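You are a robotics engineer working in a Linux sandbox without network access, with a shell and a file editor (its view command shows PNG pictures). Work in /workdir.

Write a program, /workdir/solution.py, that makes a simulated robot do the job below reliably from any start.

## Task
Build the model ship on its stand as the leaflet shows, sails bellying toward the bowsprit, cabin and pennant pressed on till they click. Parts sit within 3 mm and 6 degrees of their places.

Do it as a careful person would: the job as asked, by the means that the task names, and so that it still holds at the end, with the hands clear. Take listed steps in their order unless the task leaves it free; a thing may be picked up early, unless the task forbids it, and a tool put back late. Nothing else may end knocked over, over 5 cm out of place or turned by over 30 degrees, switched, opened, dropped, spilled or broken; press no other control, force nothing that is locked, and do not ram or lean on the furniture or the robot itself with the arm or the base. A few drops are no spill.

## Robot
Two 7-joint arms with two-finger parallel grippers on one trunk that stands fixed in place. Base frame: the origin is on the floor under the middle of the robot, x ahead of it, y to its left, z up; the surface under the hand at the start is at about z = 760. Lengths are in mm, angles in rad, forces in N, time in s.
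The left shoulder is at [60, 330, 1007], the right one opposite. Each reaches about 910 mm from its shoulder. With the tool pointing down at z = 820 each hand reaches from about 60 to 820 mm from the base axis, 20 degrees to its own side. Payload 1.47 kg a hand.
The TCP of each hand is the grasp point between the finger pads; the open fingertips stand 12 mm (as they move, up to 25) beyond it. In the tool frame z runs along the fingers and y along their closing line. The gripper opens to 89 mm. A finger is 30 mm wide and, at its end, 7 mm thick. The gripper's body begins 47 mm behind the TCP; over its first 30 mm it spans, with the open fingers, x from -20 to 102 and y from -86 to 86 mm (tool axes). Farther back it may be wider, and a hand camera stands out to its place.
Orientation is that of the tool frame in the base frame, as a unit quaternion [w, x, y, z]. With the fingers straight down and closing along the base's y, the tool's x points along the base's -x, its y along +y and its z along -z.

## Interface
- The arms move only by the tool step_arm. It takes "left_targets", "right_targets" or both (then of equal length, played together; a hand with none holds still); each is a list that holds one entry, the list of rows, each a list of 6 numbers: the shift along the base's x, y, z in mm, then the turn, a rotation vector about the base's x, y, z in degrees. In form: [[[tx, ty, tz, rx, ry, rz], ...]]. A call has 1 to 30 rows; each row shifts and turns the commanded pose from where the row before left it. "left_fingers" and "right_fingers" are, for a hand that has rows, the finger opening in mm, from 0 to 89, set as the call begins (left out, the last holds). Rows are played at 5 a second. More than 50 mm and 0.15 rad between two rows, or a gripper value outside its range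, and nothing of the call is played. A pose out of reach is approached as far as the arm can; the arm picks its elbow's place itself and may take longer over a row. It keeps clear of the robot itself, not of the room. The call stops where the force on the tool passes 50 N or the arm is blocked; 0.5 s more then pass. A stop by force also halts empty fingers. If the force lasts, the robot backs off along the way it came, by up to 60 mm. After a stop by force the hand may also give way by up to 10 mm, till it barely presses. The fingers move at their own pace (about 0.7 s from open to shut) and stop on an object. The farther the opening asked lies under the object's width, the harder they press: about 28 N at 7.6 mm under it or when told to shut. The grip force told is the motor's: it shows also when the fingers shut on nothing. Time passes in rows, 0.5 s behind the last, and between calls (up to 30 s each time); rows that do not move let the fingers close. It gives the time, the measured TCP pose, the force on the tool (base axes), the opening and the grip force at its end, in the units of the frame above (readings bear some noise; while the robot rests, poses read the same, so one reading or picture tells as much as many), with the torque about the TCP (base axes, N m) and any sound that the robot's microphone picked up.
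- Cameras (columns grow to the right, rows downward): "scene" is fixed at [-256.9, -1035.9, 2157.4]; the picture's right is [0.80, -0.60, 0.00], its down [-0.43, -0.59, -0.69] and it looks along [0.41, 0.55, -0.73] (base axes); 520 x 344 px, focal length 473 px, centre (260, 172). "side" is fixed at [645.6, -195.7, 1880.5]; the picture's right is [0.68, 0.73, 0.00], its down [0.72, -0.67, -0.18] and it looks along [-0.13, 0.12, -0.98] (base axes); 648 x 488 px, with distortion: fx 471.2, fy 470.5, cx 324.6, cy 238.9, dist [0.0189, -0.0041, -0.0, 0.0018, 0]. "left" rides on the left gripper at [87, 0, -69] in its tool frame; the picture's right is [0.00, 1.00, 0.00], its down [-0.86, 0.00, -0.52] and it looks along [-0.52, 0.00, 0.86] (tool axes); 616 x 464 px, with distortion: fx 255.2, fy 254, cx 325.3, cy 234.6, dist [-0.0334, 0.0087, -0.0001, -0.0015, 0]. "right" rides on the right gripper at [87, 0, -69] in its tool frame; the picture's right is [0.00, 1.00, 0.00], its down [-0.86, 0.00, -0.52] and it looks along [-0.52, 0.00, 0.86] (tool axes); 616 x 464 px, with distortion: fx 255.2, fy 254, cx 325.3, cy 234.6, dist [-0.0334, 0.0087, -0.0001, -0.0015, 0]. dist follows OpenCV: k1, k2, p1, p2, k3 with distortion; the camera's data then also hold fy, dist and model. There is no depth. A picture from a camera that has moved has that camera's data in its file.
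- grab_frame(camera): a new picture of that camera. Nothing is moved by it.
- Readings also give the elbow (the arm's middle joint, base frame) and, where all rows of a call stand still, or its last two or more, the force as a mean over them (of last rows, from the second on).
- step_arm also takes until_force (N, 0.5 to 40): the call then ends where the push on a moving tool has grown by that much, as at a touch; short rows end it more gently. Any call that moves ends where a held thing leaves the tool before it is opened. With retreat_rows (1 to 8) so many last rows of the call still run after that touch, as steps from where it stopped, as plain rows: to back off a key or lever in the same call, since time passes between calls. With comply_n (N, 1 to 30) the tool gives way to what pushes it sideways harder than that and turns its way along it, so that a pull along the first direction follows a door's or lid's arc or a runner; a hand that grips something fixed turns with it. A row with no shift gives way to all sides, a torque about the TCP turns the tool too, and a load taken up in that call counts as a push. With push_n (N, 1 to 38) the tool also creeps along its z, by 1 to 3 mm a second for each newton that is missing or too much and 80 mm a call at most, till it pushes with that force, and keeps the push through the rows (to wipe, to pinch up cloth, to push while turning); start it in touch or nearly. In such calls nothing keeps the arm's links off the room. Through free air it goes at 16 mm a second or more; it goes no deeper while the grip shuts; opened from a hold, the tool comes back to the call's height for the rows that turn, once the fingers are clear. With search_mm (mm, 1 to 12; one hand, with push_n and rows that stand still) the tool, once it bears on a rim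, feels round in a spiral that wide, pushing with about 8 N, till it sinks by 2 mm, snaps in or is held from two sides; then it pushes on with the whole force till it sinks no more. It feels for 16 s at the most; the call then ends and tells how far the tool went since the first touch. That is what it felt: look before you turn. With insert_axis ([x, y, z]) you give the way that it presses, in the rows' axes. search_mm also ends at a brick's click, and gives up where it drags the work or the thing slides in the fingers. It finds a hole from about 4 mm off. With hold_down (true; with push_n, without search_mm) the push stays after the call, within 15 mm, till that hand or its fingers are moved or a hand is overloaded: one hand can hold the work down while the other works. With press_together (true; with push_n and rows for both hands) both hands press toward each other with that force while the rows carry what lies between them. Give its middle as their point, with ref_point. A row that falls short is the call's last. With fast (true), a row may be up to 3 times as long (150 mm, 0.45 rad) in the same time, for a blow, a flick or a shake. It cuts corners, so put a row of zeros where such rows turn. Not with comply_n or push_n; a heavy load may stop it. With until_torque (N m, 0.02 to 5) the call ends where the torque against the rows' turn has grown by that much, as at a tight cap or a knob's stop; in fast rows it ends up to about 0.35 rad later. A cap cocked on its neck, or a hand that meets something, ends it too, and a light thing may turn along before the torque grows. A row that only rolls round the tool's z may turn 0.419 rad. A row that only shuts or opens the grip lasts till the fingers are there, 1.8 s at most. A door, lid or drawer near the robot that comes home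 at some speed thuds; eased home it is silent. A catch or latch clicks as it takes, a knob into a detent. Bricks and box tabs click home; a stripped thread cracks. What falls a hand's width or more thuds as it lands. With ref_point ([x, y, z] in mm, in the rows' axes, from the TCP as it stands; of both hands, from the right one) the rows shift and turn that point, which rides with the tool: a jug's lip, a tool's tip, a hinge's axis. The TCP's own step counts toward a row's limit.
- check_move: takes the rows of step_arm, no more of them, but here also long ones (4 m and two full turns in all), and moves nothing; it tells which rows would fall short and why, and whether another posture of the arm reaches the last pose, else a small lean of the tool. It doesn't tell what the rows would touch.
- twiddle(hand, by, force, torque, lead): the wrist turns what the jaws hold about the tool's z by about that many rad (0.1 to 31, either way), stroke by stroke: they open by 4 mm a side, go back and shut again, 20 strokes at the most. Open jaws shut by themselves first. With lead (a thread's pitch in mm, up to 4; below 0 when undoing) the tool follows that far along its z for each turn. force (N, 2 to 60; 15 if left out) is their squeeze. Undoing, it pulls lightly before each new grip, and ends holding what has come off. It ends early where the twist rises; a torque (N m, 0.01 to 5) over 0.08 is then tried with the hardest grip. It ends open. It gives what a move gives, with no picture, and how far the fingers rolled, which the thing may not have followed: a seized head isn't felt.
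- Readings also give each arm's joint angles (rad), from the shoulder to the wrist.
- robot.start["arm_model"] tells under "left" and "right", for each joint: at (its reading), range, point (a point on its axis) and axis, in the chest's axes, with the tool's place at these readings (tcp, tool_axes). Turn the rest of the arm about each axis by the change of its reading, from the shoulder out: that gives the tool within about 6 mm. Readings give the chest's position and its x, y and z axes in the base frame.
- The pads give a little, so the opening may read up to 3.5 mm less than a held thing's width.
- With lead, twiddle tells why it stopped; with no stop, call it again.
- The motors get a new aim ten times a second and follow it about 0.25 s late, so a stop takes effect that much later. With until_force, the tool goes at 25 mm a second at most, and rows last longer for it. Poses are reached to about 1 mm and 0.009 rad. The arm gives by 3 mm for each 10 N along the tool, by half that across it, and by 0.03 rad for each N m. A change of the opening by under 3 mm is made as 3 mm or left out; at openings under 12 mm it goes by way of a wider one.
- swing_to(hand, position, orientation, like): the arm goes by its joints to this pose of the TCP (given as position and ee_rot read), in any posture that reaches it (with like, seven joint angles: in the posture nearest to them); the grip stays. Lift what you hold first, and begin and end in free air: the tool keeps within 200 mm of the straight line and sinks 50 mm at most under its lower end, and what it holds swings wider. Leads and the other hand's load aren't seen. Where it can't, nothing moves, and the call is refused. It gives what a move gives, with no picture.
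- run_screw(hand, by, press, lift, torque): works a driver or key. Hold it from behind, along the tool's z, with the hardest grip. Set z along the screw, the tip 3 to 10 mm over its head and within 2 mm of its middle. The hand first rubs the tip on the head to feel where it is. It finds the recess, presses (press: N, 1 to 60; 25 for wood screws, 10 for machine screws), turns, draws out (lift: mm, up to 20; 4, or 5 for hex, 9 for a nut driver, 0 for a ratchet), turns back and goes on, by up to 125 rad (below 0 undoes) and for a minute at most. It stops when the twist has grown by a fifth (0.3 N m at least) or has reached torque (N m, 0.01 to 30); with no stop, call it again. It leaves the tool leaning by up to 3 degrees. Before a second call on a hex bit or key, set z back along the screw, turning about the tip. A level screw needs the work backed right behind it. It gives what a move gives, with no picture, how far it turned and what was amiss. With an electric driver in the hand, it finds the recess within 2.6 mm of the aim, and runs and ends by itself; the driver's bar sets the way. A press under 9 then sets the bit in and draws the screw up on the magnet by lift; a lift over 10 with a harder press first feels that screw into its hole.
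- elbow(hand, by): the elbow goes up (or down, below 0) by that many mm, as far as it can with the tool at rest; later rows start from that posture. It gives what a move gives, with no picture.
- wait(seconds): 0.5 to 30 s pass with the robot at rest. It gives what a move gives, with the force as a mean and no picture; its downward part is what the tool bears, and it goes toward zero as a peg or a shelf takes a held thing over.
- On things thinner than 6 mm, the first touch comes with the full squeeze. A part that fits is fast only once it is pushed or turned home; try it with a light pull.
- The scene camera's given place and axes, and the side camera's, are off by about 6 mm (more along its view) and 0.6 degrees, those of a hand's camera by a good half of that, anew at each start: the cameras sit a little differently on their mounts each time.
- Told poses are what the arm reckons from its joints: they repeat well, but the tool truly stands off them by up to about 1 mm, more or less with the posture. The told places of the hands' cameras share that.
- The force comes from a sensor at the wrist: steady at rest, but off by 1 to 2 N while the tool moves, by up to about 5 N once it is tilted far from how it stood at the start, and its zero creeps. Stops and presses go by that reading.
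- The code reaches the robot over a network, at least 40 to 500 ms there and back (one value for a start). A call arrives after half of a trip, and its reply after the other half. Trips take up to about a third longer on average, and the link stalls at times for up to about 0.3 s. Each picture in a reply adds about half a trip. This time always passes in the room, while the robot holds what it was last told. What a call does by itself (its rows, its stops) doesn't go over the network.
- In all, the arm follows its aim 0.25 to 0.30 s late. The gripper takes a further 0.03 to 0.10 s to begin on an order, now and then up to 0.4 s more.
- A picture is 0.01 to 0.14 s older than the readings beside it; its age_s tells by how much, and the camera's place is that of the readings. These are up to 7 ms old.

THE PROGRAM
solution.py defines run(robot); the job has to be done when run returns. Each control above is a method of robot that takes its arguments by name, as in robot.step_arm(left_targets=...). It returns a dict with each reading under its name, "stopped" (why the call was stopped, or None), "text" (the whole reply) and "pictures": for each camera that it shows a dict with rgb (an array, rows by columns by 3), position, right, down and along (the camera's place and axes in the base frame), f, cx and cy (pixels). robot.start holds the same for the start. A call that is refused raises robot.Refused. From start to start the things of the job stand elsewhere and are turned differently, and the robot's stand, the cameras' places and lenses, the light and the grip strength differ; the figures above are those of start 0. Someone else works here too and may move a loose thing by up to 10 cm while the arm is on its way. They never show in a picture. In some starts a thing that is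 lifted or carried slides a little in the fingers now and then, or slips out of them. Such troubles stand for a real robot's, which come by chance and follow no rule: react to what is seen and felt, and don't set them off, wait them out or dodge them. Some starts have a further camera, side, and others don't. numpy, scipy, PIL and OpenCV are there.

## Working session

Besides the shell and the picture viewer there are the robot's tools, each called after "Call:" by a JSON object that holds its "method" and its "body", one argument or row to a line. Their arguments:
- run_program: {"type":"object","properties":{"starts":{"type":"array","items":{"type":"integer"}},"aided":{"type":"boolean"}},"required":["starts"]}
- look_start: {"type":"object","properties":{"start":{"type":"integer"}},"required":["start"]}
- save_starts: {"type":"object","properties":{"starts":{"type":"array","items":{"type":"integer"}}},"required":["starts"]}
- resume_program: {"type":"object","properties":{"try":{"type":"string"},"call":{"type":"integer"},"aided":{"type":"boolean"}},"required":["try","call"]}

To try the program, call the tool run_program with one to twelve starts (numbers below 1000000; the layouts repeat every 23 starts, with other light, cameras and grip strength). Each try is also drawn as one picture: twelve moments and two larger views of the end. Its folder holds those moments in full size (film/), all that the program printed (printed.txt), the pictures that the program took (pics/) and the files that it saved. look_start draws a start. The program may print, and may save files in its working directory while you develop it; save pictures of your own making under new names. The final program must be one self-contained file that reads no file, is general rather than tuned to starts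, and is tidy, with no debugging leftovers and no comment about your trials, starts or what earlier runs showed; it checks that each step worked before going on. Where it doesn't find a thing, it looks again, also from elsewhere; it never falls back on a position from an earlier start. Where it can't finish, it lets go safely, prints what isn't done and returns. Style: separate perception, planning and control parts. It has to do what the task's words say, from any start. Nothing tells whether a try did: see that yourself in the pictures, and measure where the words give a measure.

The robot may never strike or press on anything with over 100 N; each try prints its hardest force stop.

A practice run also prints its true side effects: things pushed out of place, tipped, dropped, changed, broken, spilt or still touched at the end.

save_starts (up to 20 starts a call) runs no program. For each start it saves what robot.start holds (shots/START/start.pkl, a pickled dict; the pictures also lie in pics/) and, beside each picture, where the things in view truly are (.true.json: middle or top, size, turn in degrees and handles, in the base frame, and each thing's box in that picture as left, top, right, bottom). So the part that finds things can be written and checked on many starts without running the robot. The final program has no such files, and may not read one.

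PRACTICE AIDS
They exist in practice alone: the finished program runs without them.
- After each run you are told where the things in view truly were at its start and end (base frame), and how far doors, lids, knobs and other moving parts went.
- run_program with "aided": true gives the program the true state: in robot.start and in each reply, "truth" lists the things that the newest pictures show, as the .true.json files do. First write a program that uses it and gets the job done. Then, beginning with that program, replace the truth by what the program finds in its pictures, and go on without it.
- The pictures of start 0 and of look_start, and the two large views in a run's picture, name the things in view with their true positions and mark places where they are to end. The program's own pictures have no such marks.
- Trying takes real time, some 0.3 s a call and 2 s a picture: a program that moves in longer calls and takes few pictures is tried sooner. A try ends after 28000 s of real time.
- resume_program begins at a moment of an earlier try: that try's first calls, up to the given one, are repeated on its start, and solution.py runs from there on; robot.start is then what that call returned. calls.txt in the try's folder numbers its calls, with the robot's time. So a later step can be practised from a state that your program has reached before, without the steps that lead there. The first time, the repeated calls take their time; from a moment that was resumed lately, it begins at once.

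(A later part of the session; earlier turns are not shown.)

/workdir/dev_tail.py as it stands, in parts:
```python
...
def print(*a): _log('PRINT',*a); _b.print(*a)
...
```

Call:
{"method": "run_program", "body": {
  "starts": [124,125,126,128,133,145]
}}

```text
start 124: the program ran to its end; ended at 1063 s after 639 calls; force stops 0; side effects: none; picture: runs/047_start124/film.png
truly, at the start (base frame, mm): ship stand middle [609.0, -13.0, 784.0], turned 115.0 degrees; ship hull middle [662.0, 311.0, 796.0], turned -89.0 degrees; short mast middle [526.0, -223.0, 781.0], turned 60.0 degrees; tall mast middle [667.0, -447.0, 779.0], turned 149.0 degrees; middle mast middle [506.0, -386.0, 779.0], turned -161.0 degrees; bowsprit middle [485.0, 408.0, 799.0], turned -89.0 degrees; stern cabin middle [565.0, 424.0, 782.0], turned 88.0 degrees; pennant cap middle [571.0, 324.0, 789.0], turned 94.0 degrees; ship parts board middle [595.0, -341.0, 774.0], turned -89.0 degrees; ship parts board middle [602.0, 306.0, 771.0], turned -89.0 degrees
truly, at the end (base frame, mm): ship stand middle [554.0, 41.0, 784.0], turned -90.0 degrees; ship hull middle [554.0, 40.0, 823.0], turned -91.0 degrees; short mast middle [550.0, 81.0, 888.0], turned -91.0 degrees; tall mast middle [550.0, 30.0, 928.0], turned -91.0 degrees; middle mast middle [550.0, -18.0, 905.0], turned -91.0 degrees; bowsprit middle [553.0, -76.0, 870.0], turned -90.0 degrees; stern cabin middle [555.0, 134.0, 853.0], turned 90.0 degrees; pennant cap middle [554.0, 28.0, 1043.0], turned -91.0 degrees; ship parts board middle [602.0, 306.0, 771.0], turned -89.0 degrees; side plate middle [580.0, 740.0, 770.0], turned -90.0 degrees; side plate middle [580.0, -740.0, 770.0], turned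 -90.0 degrees
The ship is built.

start 125: the program ran to its end; ended at 1000 s after 640 calls; force stops 0; side effects: none; picture: runs/047_start125/film.png
truly, at the start (base frame, mm): ship stand middle [561.0, -46.0, 784.0], turned 17.0 degrees; ship hull middle [606.0, 236.0, 796.0], turned -94.0 degrees; short mast middle [637.0, -428.0, 777.0], turned -123.0 degrees; tall mast middle [461.0, -363.0, 779.0], turned -76.0 degrees; middle mast middle [510.0, -264.0, 782.0], turned -138.0 degrees; bowsprit middle [528.0, 232.0, 799.0], turned -28.0 degrees; stern cabin middle [541.0, 332.0, 782.0], turned -8.0 degrees; pennant cap middle [491.0, 83.0, 789.0], turned -47.0 degrees; ship parts board middle [546.0, 235.0, 771.0], turned -94.0 degrees; ship parts board middle [558.0, -354.0, 774.0], turned -89.0 degrees
truly, at the end (base frame, mm): ship stand middle [575.0, -39.0, 784.0], turned -90.0 degrees; ship hull middle [576.0, -39.0, 823.0], turned -90.0 degrees; short mast middle [572.0, 2.0, 888.0], turned -90.0 degrees; tall mast middle [572.0, -48.0, 928.0], turned -91.0 degrees; middle mast middle [572.0, -96.0, 905.0], turned -91.0 degrees; bowsprit middle [575.0, -155.0, 870.0], turned -90.0 degrees; stern cabin middle [576.0, 55.0, 853.0], turned -90.0 degrees; pennant cap middle [575.0, -50.0, 1043.0], turned -91.0 degrees; side plate middle [530.0, 690.0, 770.0], turned -90.0 degrees; ship parts board middle [558.0, -354.0, 774.0], turned -89.0 degrees; side plate middle [530.0, -790.0, 770.0], turned -90.0 degrees
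The ship is built.

start 126: the program ran to its end; ended at 1532 s after 769 calls; force stops 0; side effects: none; picture: runs/047_start126/film.png
truly, at the start (base frame, mm): ship stand middle [682.0, -177.0, 784.0], turned -178.0 degrees; ship hull middle [725.0, 160.0, 796.0], turned -90.0 degrees; short mast middle [804.0, -332.0, 789.0], turned 53.0 degrees; tall mast middle [566.0, -427.0, 779.0], turned -93.0 degrees; middle mast middle [610.0, -348.0, 779.0], turned 16.0 degrees; bowsprit middle [639.0, 142.0, 799.0], turned -19.0 degrees; stern cabin middle [535.0, 301.0, 780.0], turned -35.0 degrees; pennant cap middle [682.0, 337.0, 765.0], turned 163.0 degrees; ship parts board middle [665.0, 155.0, 771.0], turned -90.0 degrees; ship parts board middle [665.0, -455.0, 774.0], turned -90.0 degrees
truly, at the end (base frame, mm): ship stand middle [607.0, -110.0, 784.0], turned -90.0 degrees; ship hull middle [607.0, -110.0, 823.0], turned -90.0 degrees; short mast middle [603.0, -69.0, 888.0], turned -89.0 degrees; tall mast middle [604.0, -119.0, 928.0], turned -90.0 degrees; middle mast middle [604.0, -168.0, 905.0], turned -89.0 degrees; bowsprit middle [608.0, -226.0, 870.0], turned -90.0 degrees; stern cabin middle [606.0, -16.0, 853.0], turned 90.0 degrees; pennant cap middle [607.0, -122.0, 1043.0], turned -91.0 degrees; ship parts board middle [665.0, -455.0, 774.0], turned -90.0 degrees; side plate middle [630.0, 590.0, 770.0], turned -90.0 degrees
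The ship is built.

start 128: the program ran to its end; ended at 1171 s after 677 calls; force stops 0; side effects: none; picture: runs/047_start128/film.png
truly, at the start (base frame, mm): ship stand middle [659.0, 14.0, 784.0], turned -173.0 degrees; ship hull middle [675.0, 360.0, 796.0], turned -90.0 degrees; short mast middle [545.0, -114.0, 779.0], turned -138.0 degrees; tall mast middle [689.0, -7.0, 798.0], turned 89.0 degrees; middle mast middle [713.0, -262.0, 778.0], turned 126.0 degrees; bowsprit middle [488.0, 455.0, 799.0], turned 123.0 degrees; stern cabin middle [565.0, 501.0, 782.0], turned 113.0 degrees; pennant cap middle [578.0, 306.0, 789.0], turned 65.0 degrees; ship parts board middle [605.0, -248.0, 774.0], turned -93.0 degrees; ship parts board middle [615.0, 355.0, 771.0], turned -90.0 degrees
truly, at the end (base frame, mm): ship stand middle [540.0, 92.0, 784.0], turned -90.0 degrees; ship hull middle [540.0, 92.0, 823.0], turned -91.0 degrees; short mast middle [537.0, 133.0, 888.0], turned -92.0 degrees; tall mast middle [536.0, 82.0, 928.0], turned -91.0 degrees; middle mast middle [535.0, 34.0, 905.0], turned -91.0 degrees; bowsprit middle [538.0, -25.0, 870.0], turned -91.0 degrees; stern cabin middle [541.0, 186.0, 853.0], turned 90.0 degrees; pennant cap middle [540.0, 80.0, 1043.0], turned -92.0 degrees; side plate middle [580.0, -690.0, 770.0], turned -90.0 degrees
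The ship is built.

start 133: the program ran to its end; ended at 1775 s after 943 calls; force stops 0; side effects: none; picture: runs/047_start133/film.png
truly, at the start (base frame, mm): ship stand middle [645.0, 26.0, 784.0], turned 170.0 degrees; ship hull middle [725.0, 260.0, 796.0], turned -90.0 degrees; short mast middle [615.0, -218.0, 778.0], turned 74.0 degrees; tall mast middle [554.0, -335.0, 777.0], turned 54.0 degrees; middle mast middle [746.0, -351.0, 780.0], turned -70.0 degrees; bowsprit middle [605.0, 138.0, 799.0], turned 64.0 degrees; stern cabin middle [640.0, 352.0, 782.0], turned 64.0 degrees; pennant cap middle [585.0, 253.0, 789.0], turned -110.0 degrees; side plate middle [630.0, 690.0, 770.0], turned -90.0 degrees; ship parts board middle [665.0, -355.0, 774.0], turned -90.0 degrees
truly, at the end (base frame, mm): ship stand middle [667.0, -12.0, 784.0], turned -90.0 degrees; ship hull middle [666.0, -11.0, 823.0], turned -90.0 degrees; short mast middle [663.0, 29.0, 888.0], turned -90.0 degrees; tall mast middle [663.0, -21.0, 928.0], turned -90.0 degrees; middle mast middle [663.0, -69.0, 905.0], turned -91.0 degrees; bowsprit middle [666.0, -129.0, 870.0], turned -91.0 degrees; stern cabin middle [667.0, 83.0, 853.0], turned 91.0 degrees; pennant cap middle [667.0, -24.0, 1043.0], turned -91.0 degrees; side plate middle [630.0, 690.0, 770.0], turned -90.0 degrees
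Setback: the cabin or the ship has shifted.
Setback: stopped (left hand): the held thing left the tool; the commanded pose is now the measured one.
Setback: the pennant or the ship has shifted.
The ship is built.

start 145: the program ran to its end; ended at 1431 s after 784 calls; force stops 0; side effects: none; picture: runs/047_start145/film.png
truly, at the start (base frame, mm): ship stand middle [561.0, -98.0, 784.0], turned -79.0 degrees; ship hull middle [625.0, 210.0, 796.0], turned -90.0 degrees; short mast middle [493.0, -454.0, 779.0], turned 143.0 degrees; tall mast middle [459.0, -335.0, 777.0], turned 58.0 degrees; middle mast middle [563.0, -664.0, 771.0], turned 23.0 degrees; bowsprit middle [456.0, 95.0, 799.0], turned 67.0 degrees; stern cabin middle [486.0, 372.0, 779.0], turned 160.0 degrees; pennant cap middle [529.0, 201.0, 789.0], turned 77.0 degrees; ship parts board middle [565.0, 205.0, 771.0], turned -90.0 degrees; ship parts board middle [555.0, -450.0, 774.0], turned -93.0 degrees
truly, at the end (base frame, mm): ship stand middle [551.0, -91.0, 784.0], turned -90.0 degrees; ship hull middle [551.0, -92.0, 823.0], turned -90.0 degrees; short mast middle [546.0, -51.0, 888.0], turned -90.0 degrees; tall mast middle [547.0, -101.0, 928.0], turned -90.0 degrees; middle mast middle [547.0, -150.0, 905.0], turned -91.0 degrees; bowsprit middle [550.0, -208.0, 870.0], turned -92.0 degrees; stern cabin middle [550.0, 2.0, 853.0], turned -90.0 degrees; pennant cap middle [551.0, -104.0, 1043.0], turned -90.0 degrees; ship parts board middle [555.0, -450.0, 774.0], turned -93.0 degrees; side plate middle [530.0, 640.0, 770.0], turned -90.0 degrees; wrapped whale biscuit middle [747.0, 447.0, 813.0], turned -54.0 degrees; ship parts board middle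 [565.0, 205.0, 771.0], turned -90.0 degrees; wrapped whale biscuit middle [749.0, 448.0, 795.0], turned -56.0 degrees; wrapped lifebuoy biscuit middle [749.0, 448.0, 777.0], turned -57.0 degrees
Setback: the pennant or the ship has shifted.
The ship is built.
```

Call:
{"method": "run_program", "body": {
  "starts": [127,129,130,131,132]
}}

```text
start 127: the program ran to its end; ended at 1020 s after 621 calls; force stops 0; side effects: none; picture: runs/048_start127/film.png
truly, at the start (base frame, mm): ship stand middle [559.0, 59.0, 784.0], turned 13.0 degrees; ship hull middle [612.0, 327.0, 796.0], turned -93.0 degrees; short mast middle [506.0, -119.0, 778.0], turned -103.0 degrees; tall mast middle [488.0, -333.0, 784.0], turned -28.0 degrees; middle mast middle [609.0, -160.0, 779.0], turned -9.0 degrees; bowsprit middle [520.0, 213.0, 799.0], turned -40.0 degrees; stern cabin middle [554.0, 477.0, 782.0], turned 178.0 degrees; pennant cap middle [449.0, 335.0, 789.0], turned -8.0 degrees; ship parts board middle [552.0, 325.0, 771.0], turned -93.0 degrees; ship parts board middle [545.0, -276.0, 774.0], turned -90.0 degrees; striped menu card middle [794.0, 406.0, 802.0], turned -55.0 degrees; leaflet middle [830.0, 30.0, 893.0], turned -90.0 degrees
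truly, at the end (base frame, mm): ship stand middle [546.0, 55.0, 784.0], turned -90.0 degrees; ship hull middle [546.0, 55.0, 823.0], turned -90.0 degrees; short mast middle [542.0, 96.0, 888.0], turned -91.0 degrees; tall mast middle [542.0, 46.0, 928.0], turned -91.0 degrees; middle mast middle [541.0, -2.0, 905.0], turned -91.0 degrees; bowsprit middle [544.0, -62.0, 870.0], turned -91.0 degrees; stern cabin middle [546.0, 149.0, 853.0], turned -91.0 degrees; pennant cap middle [546.0, 43.0, 1043.0], turned -91.0 degrees; ship parts board middle [552.0, 325.0, 771.0], turned -93.0 degrees; side plate middle [530.0, -690.0, 770.0], turned -90.0 degrees; wrapped whale biscuit middle [748.0, 597.0, 813.0], turned -54.0 degrees; side plate middle [530.0, 790.0, 770.0], turned -90.0 degrees
The ship is built.

start 129: the program ran to its end; ended at 1457 s after 813 calls; force stops 0; side effects: none; picture: runs/048_start129/film.png
truly, at the start (base frame, mm): ship stand middle [648.0, 9.0, 784.0], turned -13.0 degrees; ship hull middle [725.0, 310.0, 796.0], turned -90.0 degrees; short mast middle [719.0, -143.0, 777.0], turned -74.0 degrees; tall mast middle [632.0, -411.0, 779.0], turned -160.0 degrees; middle mast middle [739.0, -349.0, 779.0], turned -1.0 degrees; bowsprit middle [616.0, 169.0, 799.0], turned -67.0 degrees; stern cabin middle [547.0, 166.0, 782.0], turned 77.0 degrees; pennant cap middle [571.0, 295.0, 789.0], turned -42.0 degrees; side plate middle [630.0, 740.0, 770.0], turned -90.0 degrees; ship parts board middle [659.0, -290.0, 774.0], turned -85.0 degrees; wrapped whale biscuit middle [847.0, 547.0, 813.0], turned -54.0 degrees; wrapped whale biscuit middle [850.0, 547.0, 795.0], turned -56.0 degrees
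truly, at the end (base frame, mm): ship stand middle [588.0, -23.0, 784.0], turned -90.0 degrees; ship hull middle [587.0, -22.0, 823.0], turned -90.0 degrees; short mast middle [584.0, 18.0, 888.0], turned -90.0 degrees; tall mast middle [584.0, -32.0, 928.0], turned -90.0 degrees; middle mast middle [583.0, -80.0, 905.0], turned -90.0 degrees; bowsprit middle [588.0, -139.0, 870.0], turned -90.0 degrees; stern cabin middle [587.0, 72.0, 853.0], turned 91.0 degrees; pennant cap middle [588.0, -34.0, 1043.0], turned -90.0 degrees; ship parts board middle [659.0, -289.0, 774.0], turned -85.0 degrees
Setback: stopped in row 6 (right hand): the held thing left the tool; the commanded pose is now the measured one.
Setback: stopped in row 5 (left hand): the held thing left the tool; the commanded pose is now the measured one.
Setback: the short mast did not go in.
Setback: stopped (left hand): the held thing left the tool; the commanded pose is now the measured one.
The ship is built.

start 130: the program ran to its end; ended at 1350 s after 747 calls; force stops 0; side effects: none; picture: runs/048_start130/film.png
truly, at the start (base frame, mm): ship stand middle [700.0, -75.0, 784.0], turned -82.0 degrees; ship hull middle [708.0, 228.0, 796.0], turned -90.0 degrees; short mast middle [760.0, -279.0, 778.0], turned -156.0 degrees; tall mast middle [678.0, -566.0, 777.0], turned -176.0 degrees; middle mast middle [562.0, -288.0, 779.0], turned 55.0 degrees; bowsprit middle [543.0, 88.0, 799.0], turned -161.0 degrees; stern cabin middle [589.0, 277.0, 782.0], turned 105.0 degrees; pennant cap middle [547.0, 198.0, 789.0], turned -90.0 degrees; ship parts board middle [648.0, 223.0, 771.0], turned -90.0 degrees
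truly, at the end (base frame, mm): ship stand middle [629.0, -63.0, 784.0], turned -90.0 degrees; ship hull middle [629.0, -62.0, 823.0], turned -90.0 degrees; short mast middle [625.0, -21.0, 888.0], turned -90.0 degrees; tall mast middle [625.0, -72.0, 928.0], turned -91.0 degrees; middle mast middle [624.0, -120.0, 905.0], turned -91.0 degrees; bowsprit middle [628.0, -179.0, 870.0], turned -91.0 degrees; stern cabin middle [630.0, 32.0, 853.0], turned 90.0 degrees; pennant cap middle [629.0, -74.0, 1043.0], turned -91.0 degrees; side plate middle [630.0, 640.0, 770.0], turned -90.0 degrees
Setback: the fingers did not get hold of the short mast.
Setback: stopped in row 3 (right hand): the held thing left the tool; the commanded pose is now the measured one.
The ship is built.

start 131: the program ran to its end; ended at 1721 s after 910 calls; force stops 0; side effects: none; picture: runs/048_start131/film.png
truly, at the start (base frame, mm): ship stand middle [577.0, 34.0, 784.0], turned -151.0 degrees; ship hull middle [625.0, 360.0, 796.0], turned -90.0 degrees; short mast middle [509.0, -204.0, 779.0], turned 121.0 degrees; tall mast middle [701.0, -357.0, 775.0], turned 122.0 degrees; middle mast middle [482.0, -338.0, 779.0], turned 172.0 degrees; bowsprit middle [461.0, 283.0, 799.0], turned 57.0 degrees; stern cabin middle [472.0, 520.0, 780.0], turned -123.0 degrees; pennant cap middle [417.0, 349.0, 777.0], turned -88.0 degrees; ship parts board middle [566.0, -241.0, 774.0], turned -91.0 degrees; ship parts board middle [565.0, 355.0, 771.0], turned -90.0 degrees
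truly, at the end (base frame, mm): ship stand middle [584.0, 55.0, 784.0], turned -90.0 degrees; ship hull middle [584.0, 55.0, 823.0], turned -90.0 degrees; short mast middle [580.0, 95.0, 888.0], turned -90.0 degrees; tall mast middle [579.0, 45.0, 928.0], turned -90.0 degrees; middle mast middle [579.0, -3.0, 905.0], turned -90.0 degrees; bowsprit middle [584.0, -62.0, 870.0], turned -89.0 degrees; stern cabin middle [584.0, 149.0, 853.0], turned 91.0 degrees; pennant cap middle [583.0, 42.0, 1043.0], turned -91.0 degrees; ship parts board middle [565.0, 355.0, 771.0], turned -90.0 degrees; side plate middle [530.0, -690.0, 770.0], turned -90.0 degrees; wrapped whale biscuit middle [748.0, 597.0, 813.0], turned -54.0 degrees; side plate middle [530.0, 790.0, 770.0], turned -90.0 degrees
Setback: stopped in row 6 (left hand): the held thing left the tool; the commanded pose is now the measured one.
Setback: stopped (right hand): the held thing left the tool; the commanded pose is now the measured one.
The ship is built.

start 132: the program ran to its end; ended at 1444 s after 810 calls; force stops 0; side effects: none; picture: runs/048_start132/film.png
truly, at the start (base frame, mm): ship stand middle [620.0, -109.0, 784.0], turned 125.0 degrees; ship hull middle [665.0, 210.0, 796.0], turned -92.0 degrees; short mast middle [515.0, -261.0, 779.0], turned -120.0 degrees; tall mast middle [625.0, -568.0, 777.0], turned -173.0 degrees; middle mast middle [487.0, -367.0, 772.0], turned 60.0 degrees; bowsprit middle [539.0, 220.0, 799.0], turned -89.0 degrees; stern cabin middle [520.0, 114.0, 782.0], turned 29.0 degrees; pennant cap middle [639.0, 17.0, 765.0], turned -1.0 degrees; ship parts board middle [605.0, 207.0, 771.0], turned -92.0 degrees; ship parts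 board middle [615.0, -405.0, 774.0], turned -90.0 degrees; striped menu card middle [844.0, 256.0, 802.0], turned -55.0 degrees; leaflet middle [880.0, -120.0, 893.0], turned -90.0 degrees; wrapped sailboat biscuit middle [936.0, 253.0, 831.0], turned -54.0 degrees; wrapped whale biscuit middle [869.0, 351.0, 831.0], turned -53.0 degrees; wrapped lifebuoy biscuit middle [937.0, 253.0, 813.0], turned -53.0 degrees; wrapped lifebuoy biscuit middle [866.0, 350.0, 813.0], turned -55.0 degrees
truly, at the end (base frame, mm): ship stand middle [602.0, -70.0, 784.0], turned -90.0 degrees; ship hull middle [602.0, -70.0, 823.0], turned -90.0 degrees; short mast middle [598.0, -29.0, 888.0], turned -89.0 degrees; tall mast middle [599.0, -80.0, 928.0], turned -89.0 degrees; middle mast middle [599.0, -128.0, 905.0], turned -91.0 degrees; bowsprit middle [603.0, -188.0, 870.0], turned -90.0 degrees; stern cabin middle [601.0, 24.0, 853.0], turned 90.0 degrees; pennant cap middle [603.0, -83.0, 1043.0], turned -89.0 degrees; side plate middle [580.0, 640.0, 770.0], turned -90.0 degrees; ship parts board middle [615.0, -405.0, 774.0], turned -90.0 degrees
Setback: stopped (right hand): the held thing left the tool; the commanded pose is now the measured one.
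Setback: stopped in row 1 (right hand): the held thing left the tool; the commanded pose is now the measured one.
Setback: stopped in row 6 (left hand): the held thing left the tool; the commanded pose is now the measured one.
The ship is built.
```

```bash
cd /workdir && cmp solution.py runs/048_start132/solution.py && cmp solution.py runs/047_start124/solution.py && echo same && cat runs/04[78]_start*/printed.txt | sed 's/ in row [0-9]*//; s/(left hand)\|(right hand)//' | cut -c1-70 | sort | uniq -c; grep -l "left the tool" runs/04[78]_start*/printed.txt | wc -l; python3 - <<'EOF'
import numpy as np
# hull, short, tall, middle, bowsprit, cabin, pennant: x, y, turn
E={124:[(554,40,-91),(550,81,-91),(550,30,-91),(550,-18,-91),(553,-76,-90),(555,134,90),(554,28,-91)],
125:[(576,-39,-90),(572,2,-90),(572,-48,-91),(572,-96,-91),(575,-155,-90),(576,55,-90),(575,-50,-91)],
126:[(607,-110,-90),(603,-69,-89),(604,-119,-90),(604,-168,-89),(608,-226,-90),(606,-16,90),(607,-122,-91)],
128:[(540,92,-91),(537,133,-92),(536,82,-91),(535,34,-91),(538,-25,-91),(541,186,90),(540,80,-92)],
133:[(666,-11,-90),(663,29,-90),(663,-21,-90),(663,-69,-91),(666,-129,-91),(667,83,91),(667,-24,-91)],
145:[(551,-92,-90),(546,-51,-90),(547,-101,-90),(547,-150,-91),(550,-208,-92),(550,2,-90),(551,-104,-90)],
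127:[(546,55,-90),(542,96,-91),(542,46,-91),(541,-2,-91),(544,-62,-91),(546,149,-91),(546,43,-91)],
129:[(587,-22,-90),(584,18,-90),(584,-32,-90),(583,-80,-90),(588,-139,-90),(587,72,91),(588,-34,-90)],
130:[(629,-62,-90),(625,-21,-90),(625,-72,-91),(624,-120,-91),(628,-179,-91),(630,32,90),(629,-74,-91)],
131:[(584,55,-90),(580,95,-90),(579,45,-90),(579,-3,-90),(584,-62,-89),(584,149,91),(583,42,-91)],
132:[(602,-70,-90),(598,-29,-89),(599,-80,-89),(599,-128,-91),(603,-188,-90),(601,24,90),(603,-83,-89)]}
A=np.array(list(E.values()),float); rel=A[:,1:,:2]-A[:,:1,:2]; nom=np.array([(-4,41),(-4,-9.5),(-4,-58),(0,-117),(0,94),(0,-12)])
print('worst mm',np.linalg.norm(rel-nom,axis=2).max(0).round(1),'worst deg',np.abs((A[:,1:,2]-A[:,:1,2]+90)%180-90).max(0))
EOF
tail -11 v/mock122.txt | grep -c "\[OK\]"; grep -c "\[OK\]" v/mock122.txt; grep -n "^import\|^from" solution.py
```

```text
same
     10 Setback: stopped : the held thing left the tool; the commanded pose is
      1 Setback: the cabin or the ship has shifted.
      1 Setback: the fingers did not get hold of the short mast.
      2 Setback: the pennant or the ship has shifted.
      1 Setback: the short mast did not go in.
     11 The ship is built.
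5
worst mm [1.4 1.1 1.4 2.  1.  1.4] worst deg [1. 1. 1. 2. 1. 1.]
11
23
10:import itertools
11:from collections import Counter
12:from contextlib import contextmanager, suppress
13:from dataclasses import dataclass, replace
14:from functools import cached_property, lru_cache
16:import cv2
17:import numpy as np
18:from scipy.spatial import ConvexHull
19:from scipy.spatial.transform import Rotation
```

View /workdir/runs/048_start129/film.png

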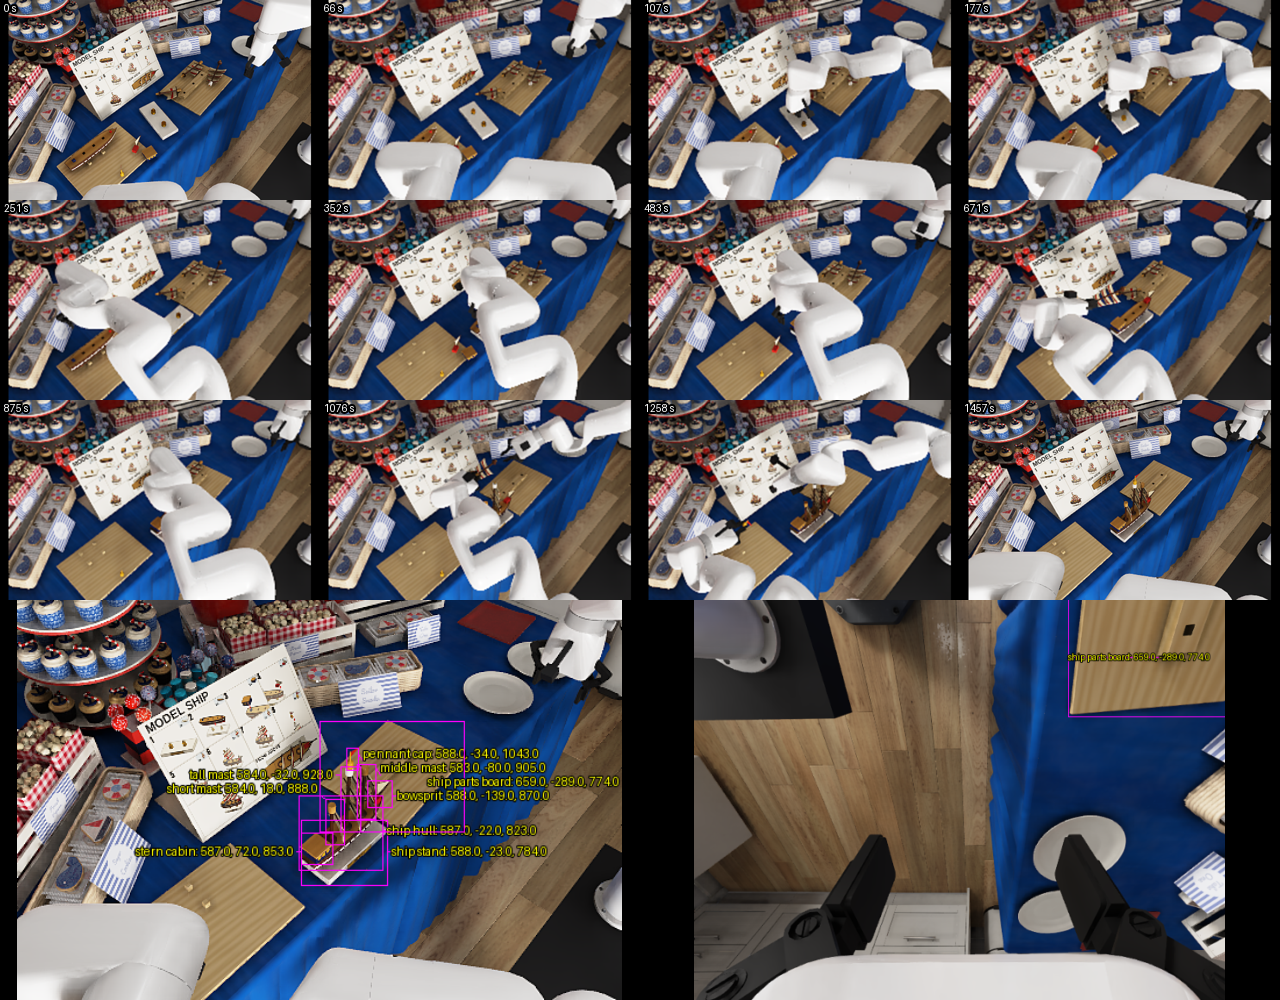

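View /workdir/runs/048_start132/film.png

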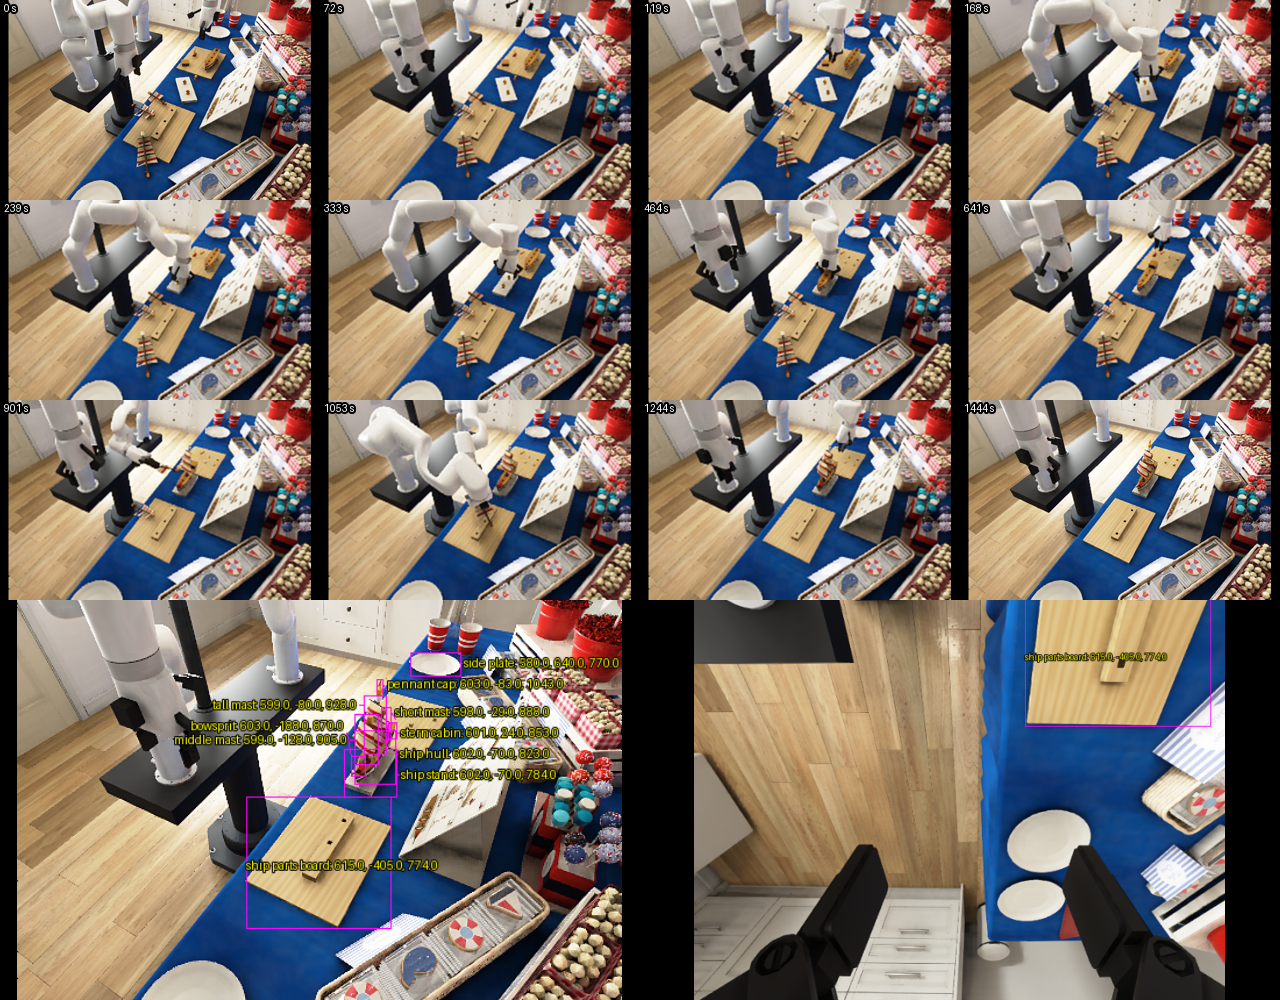

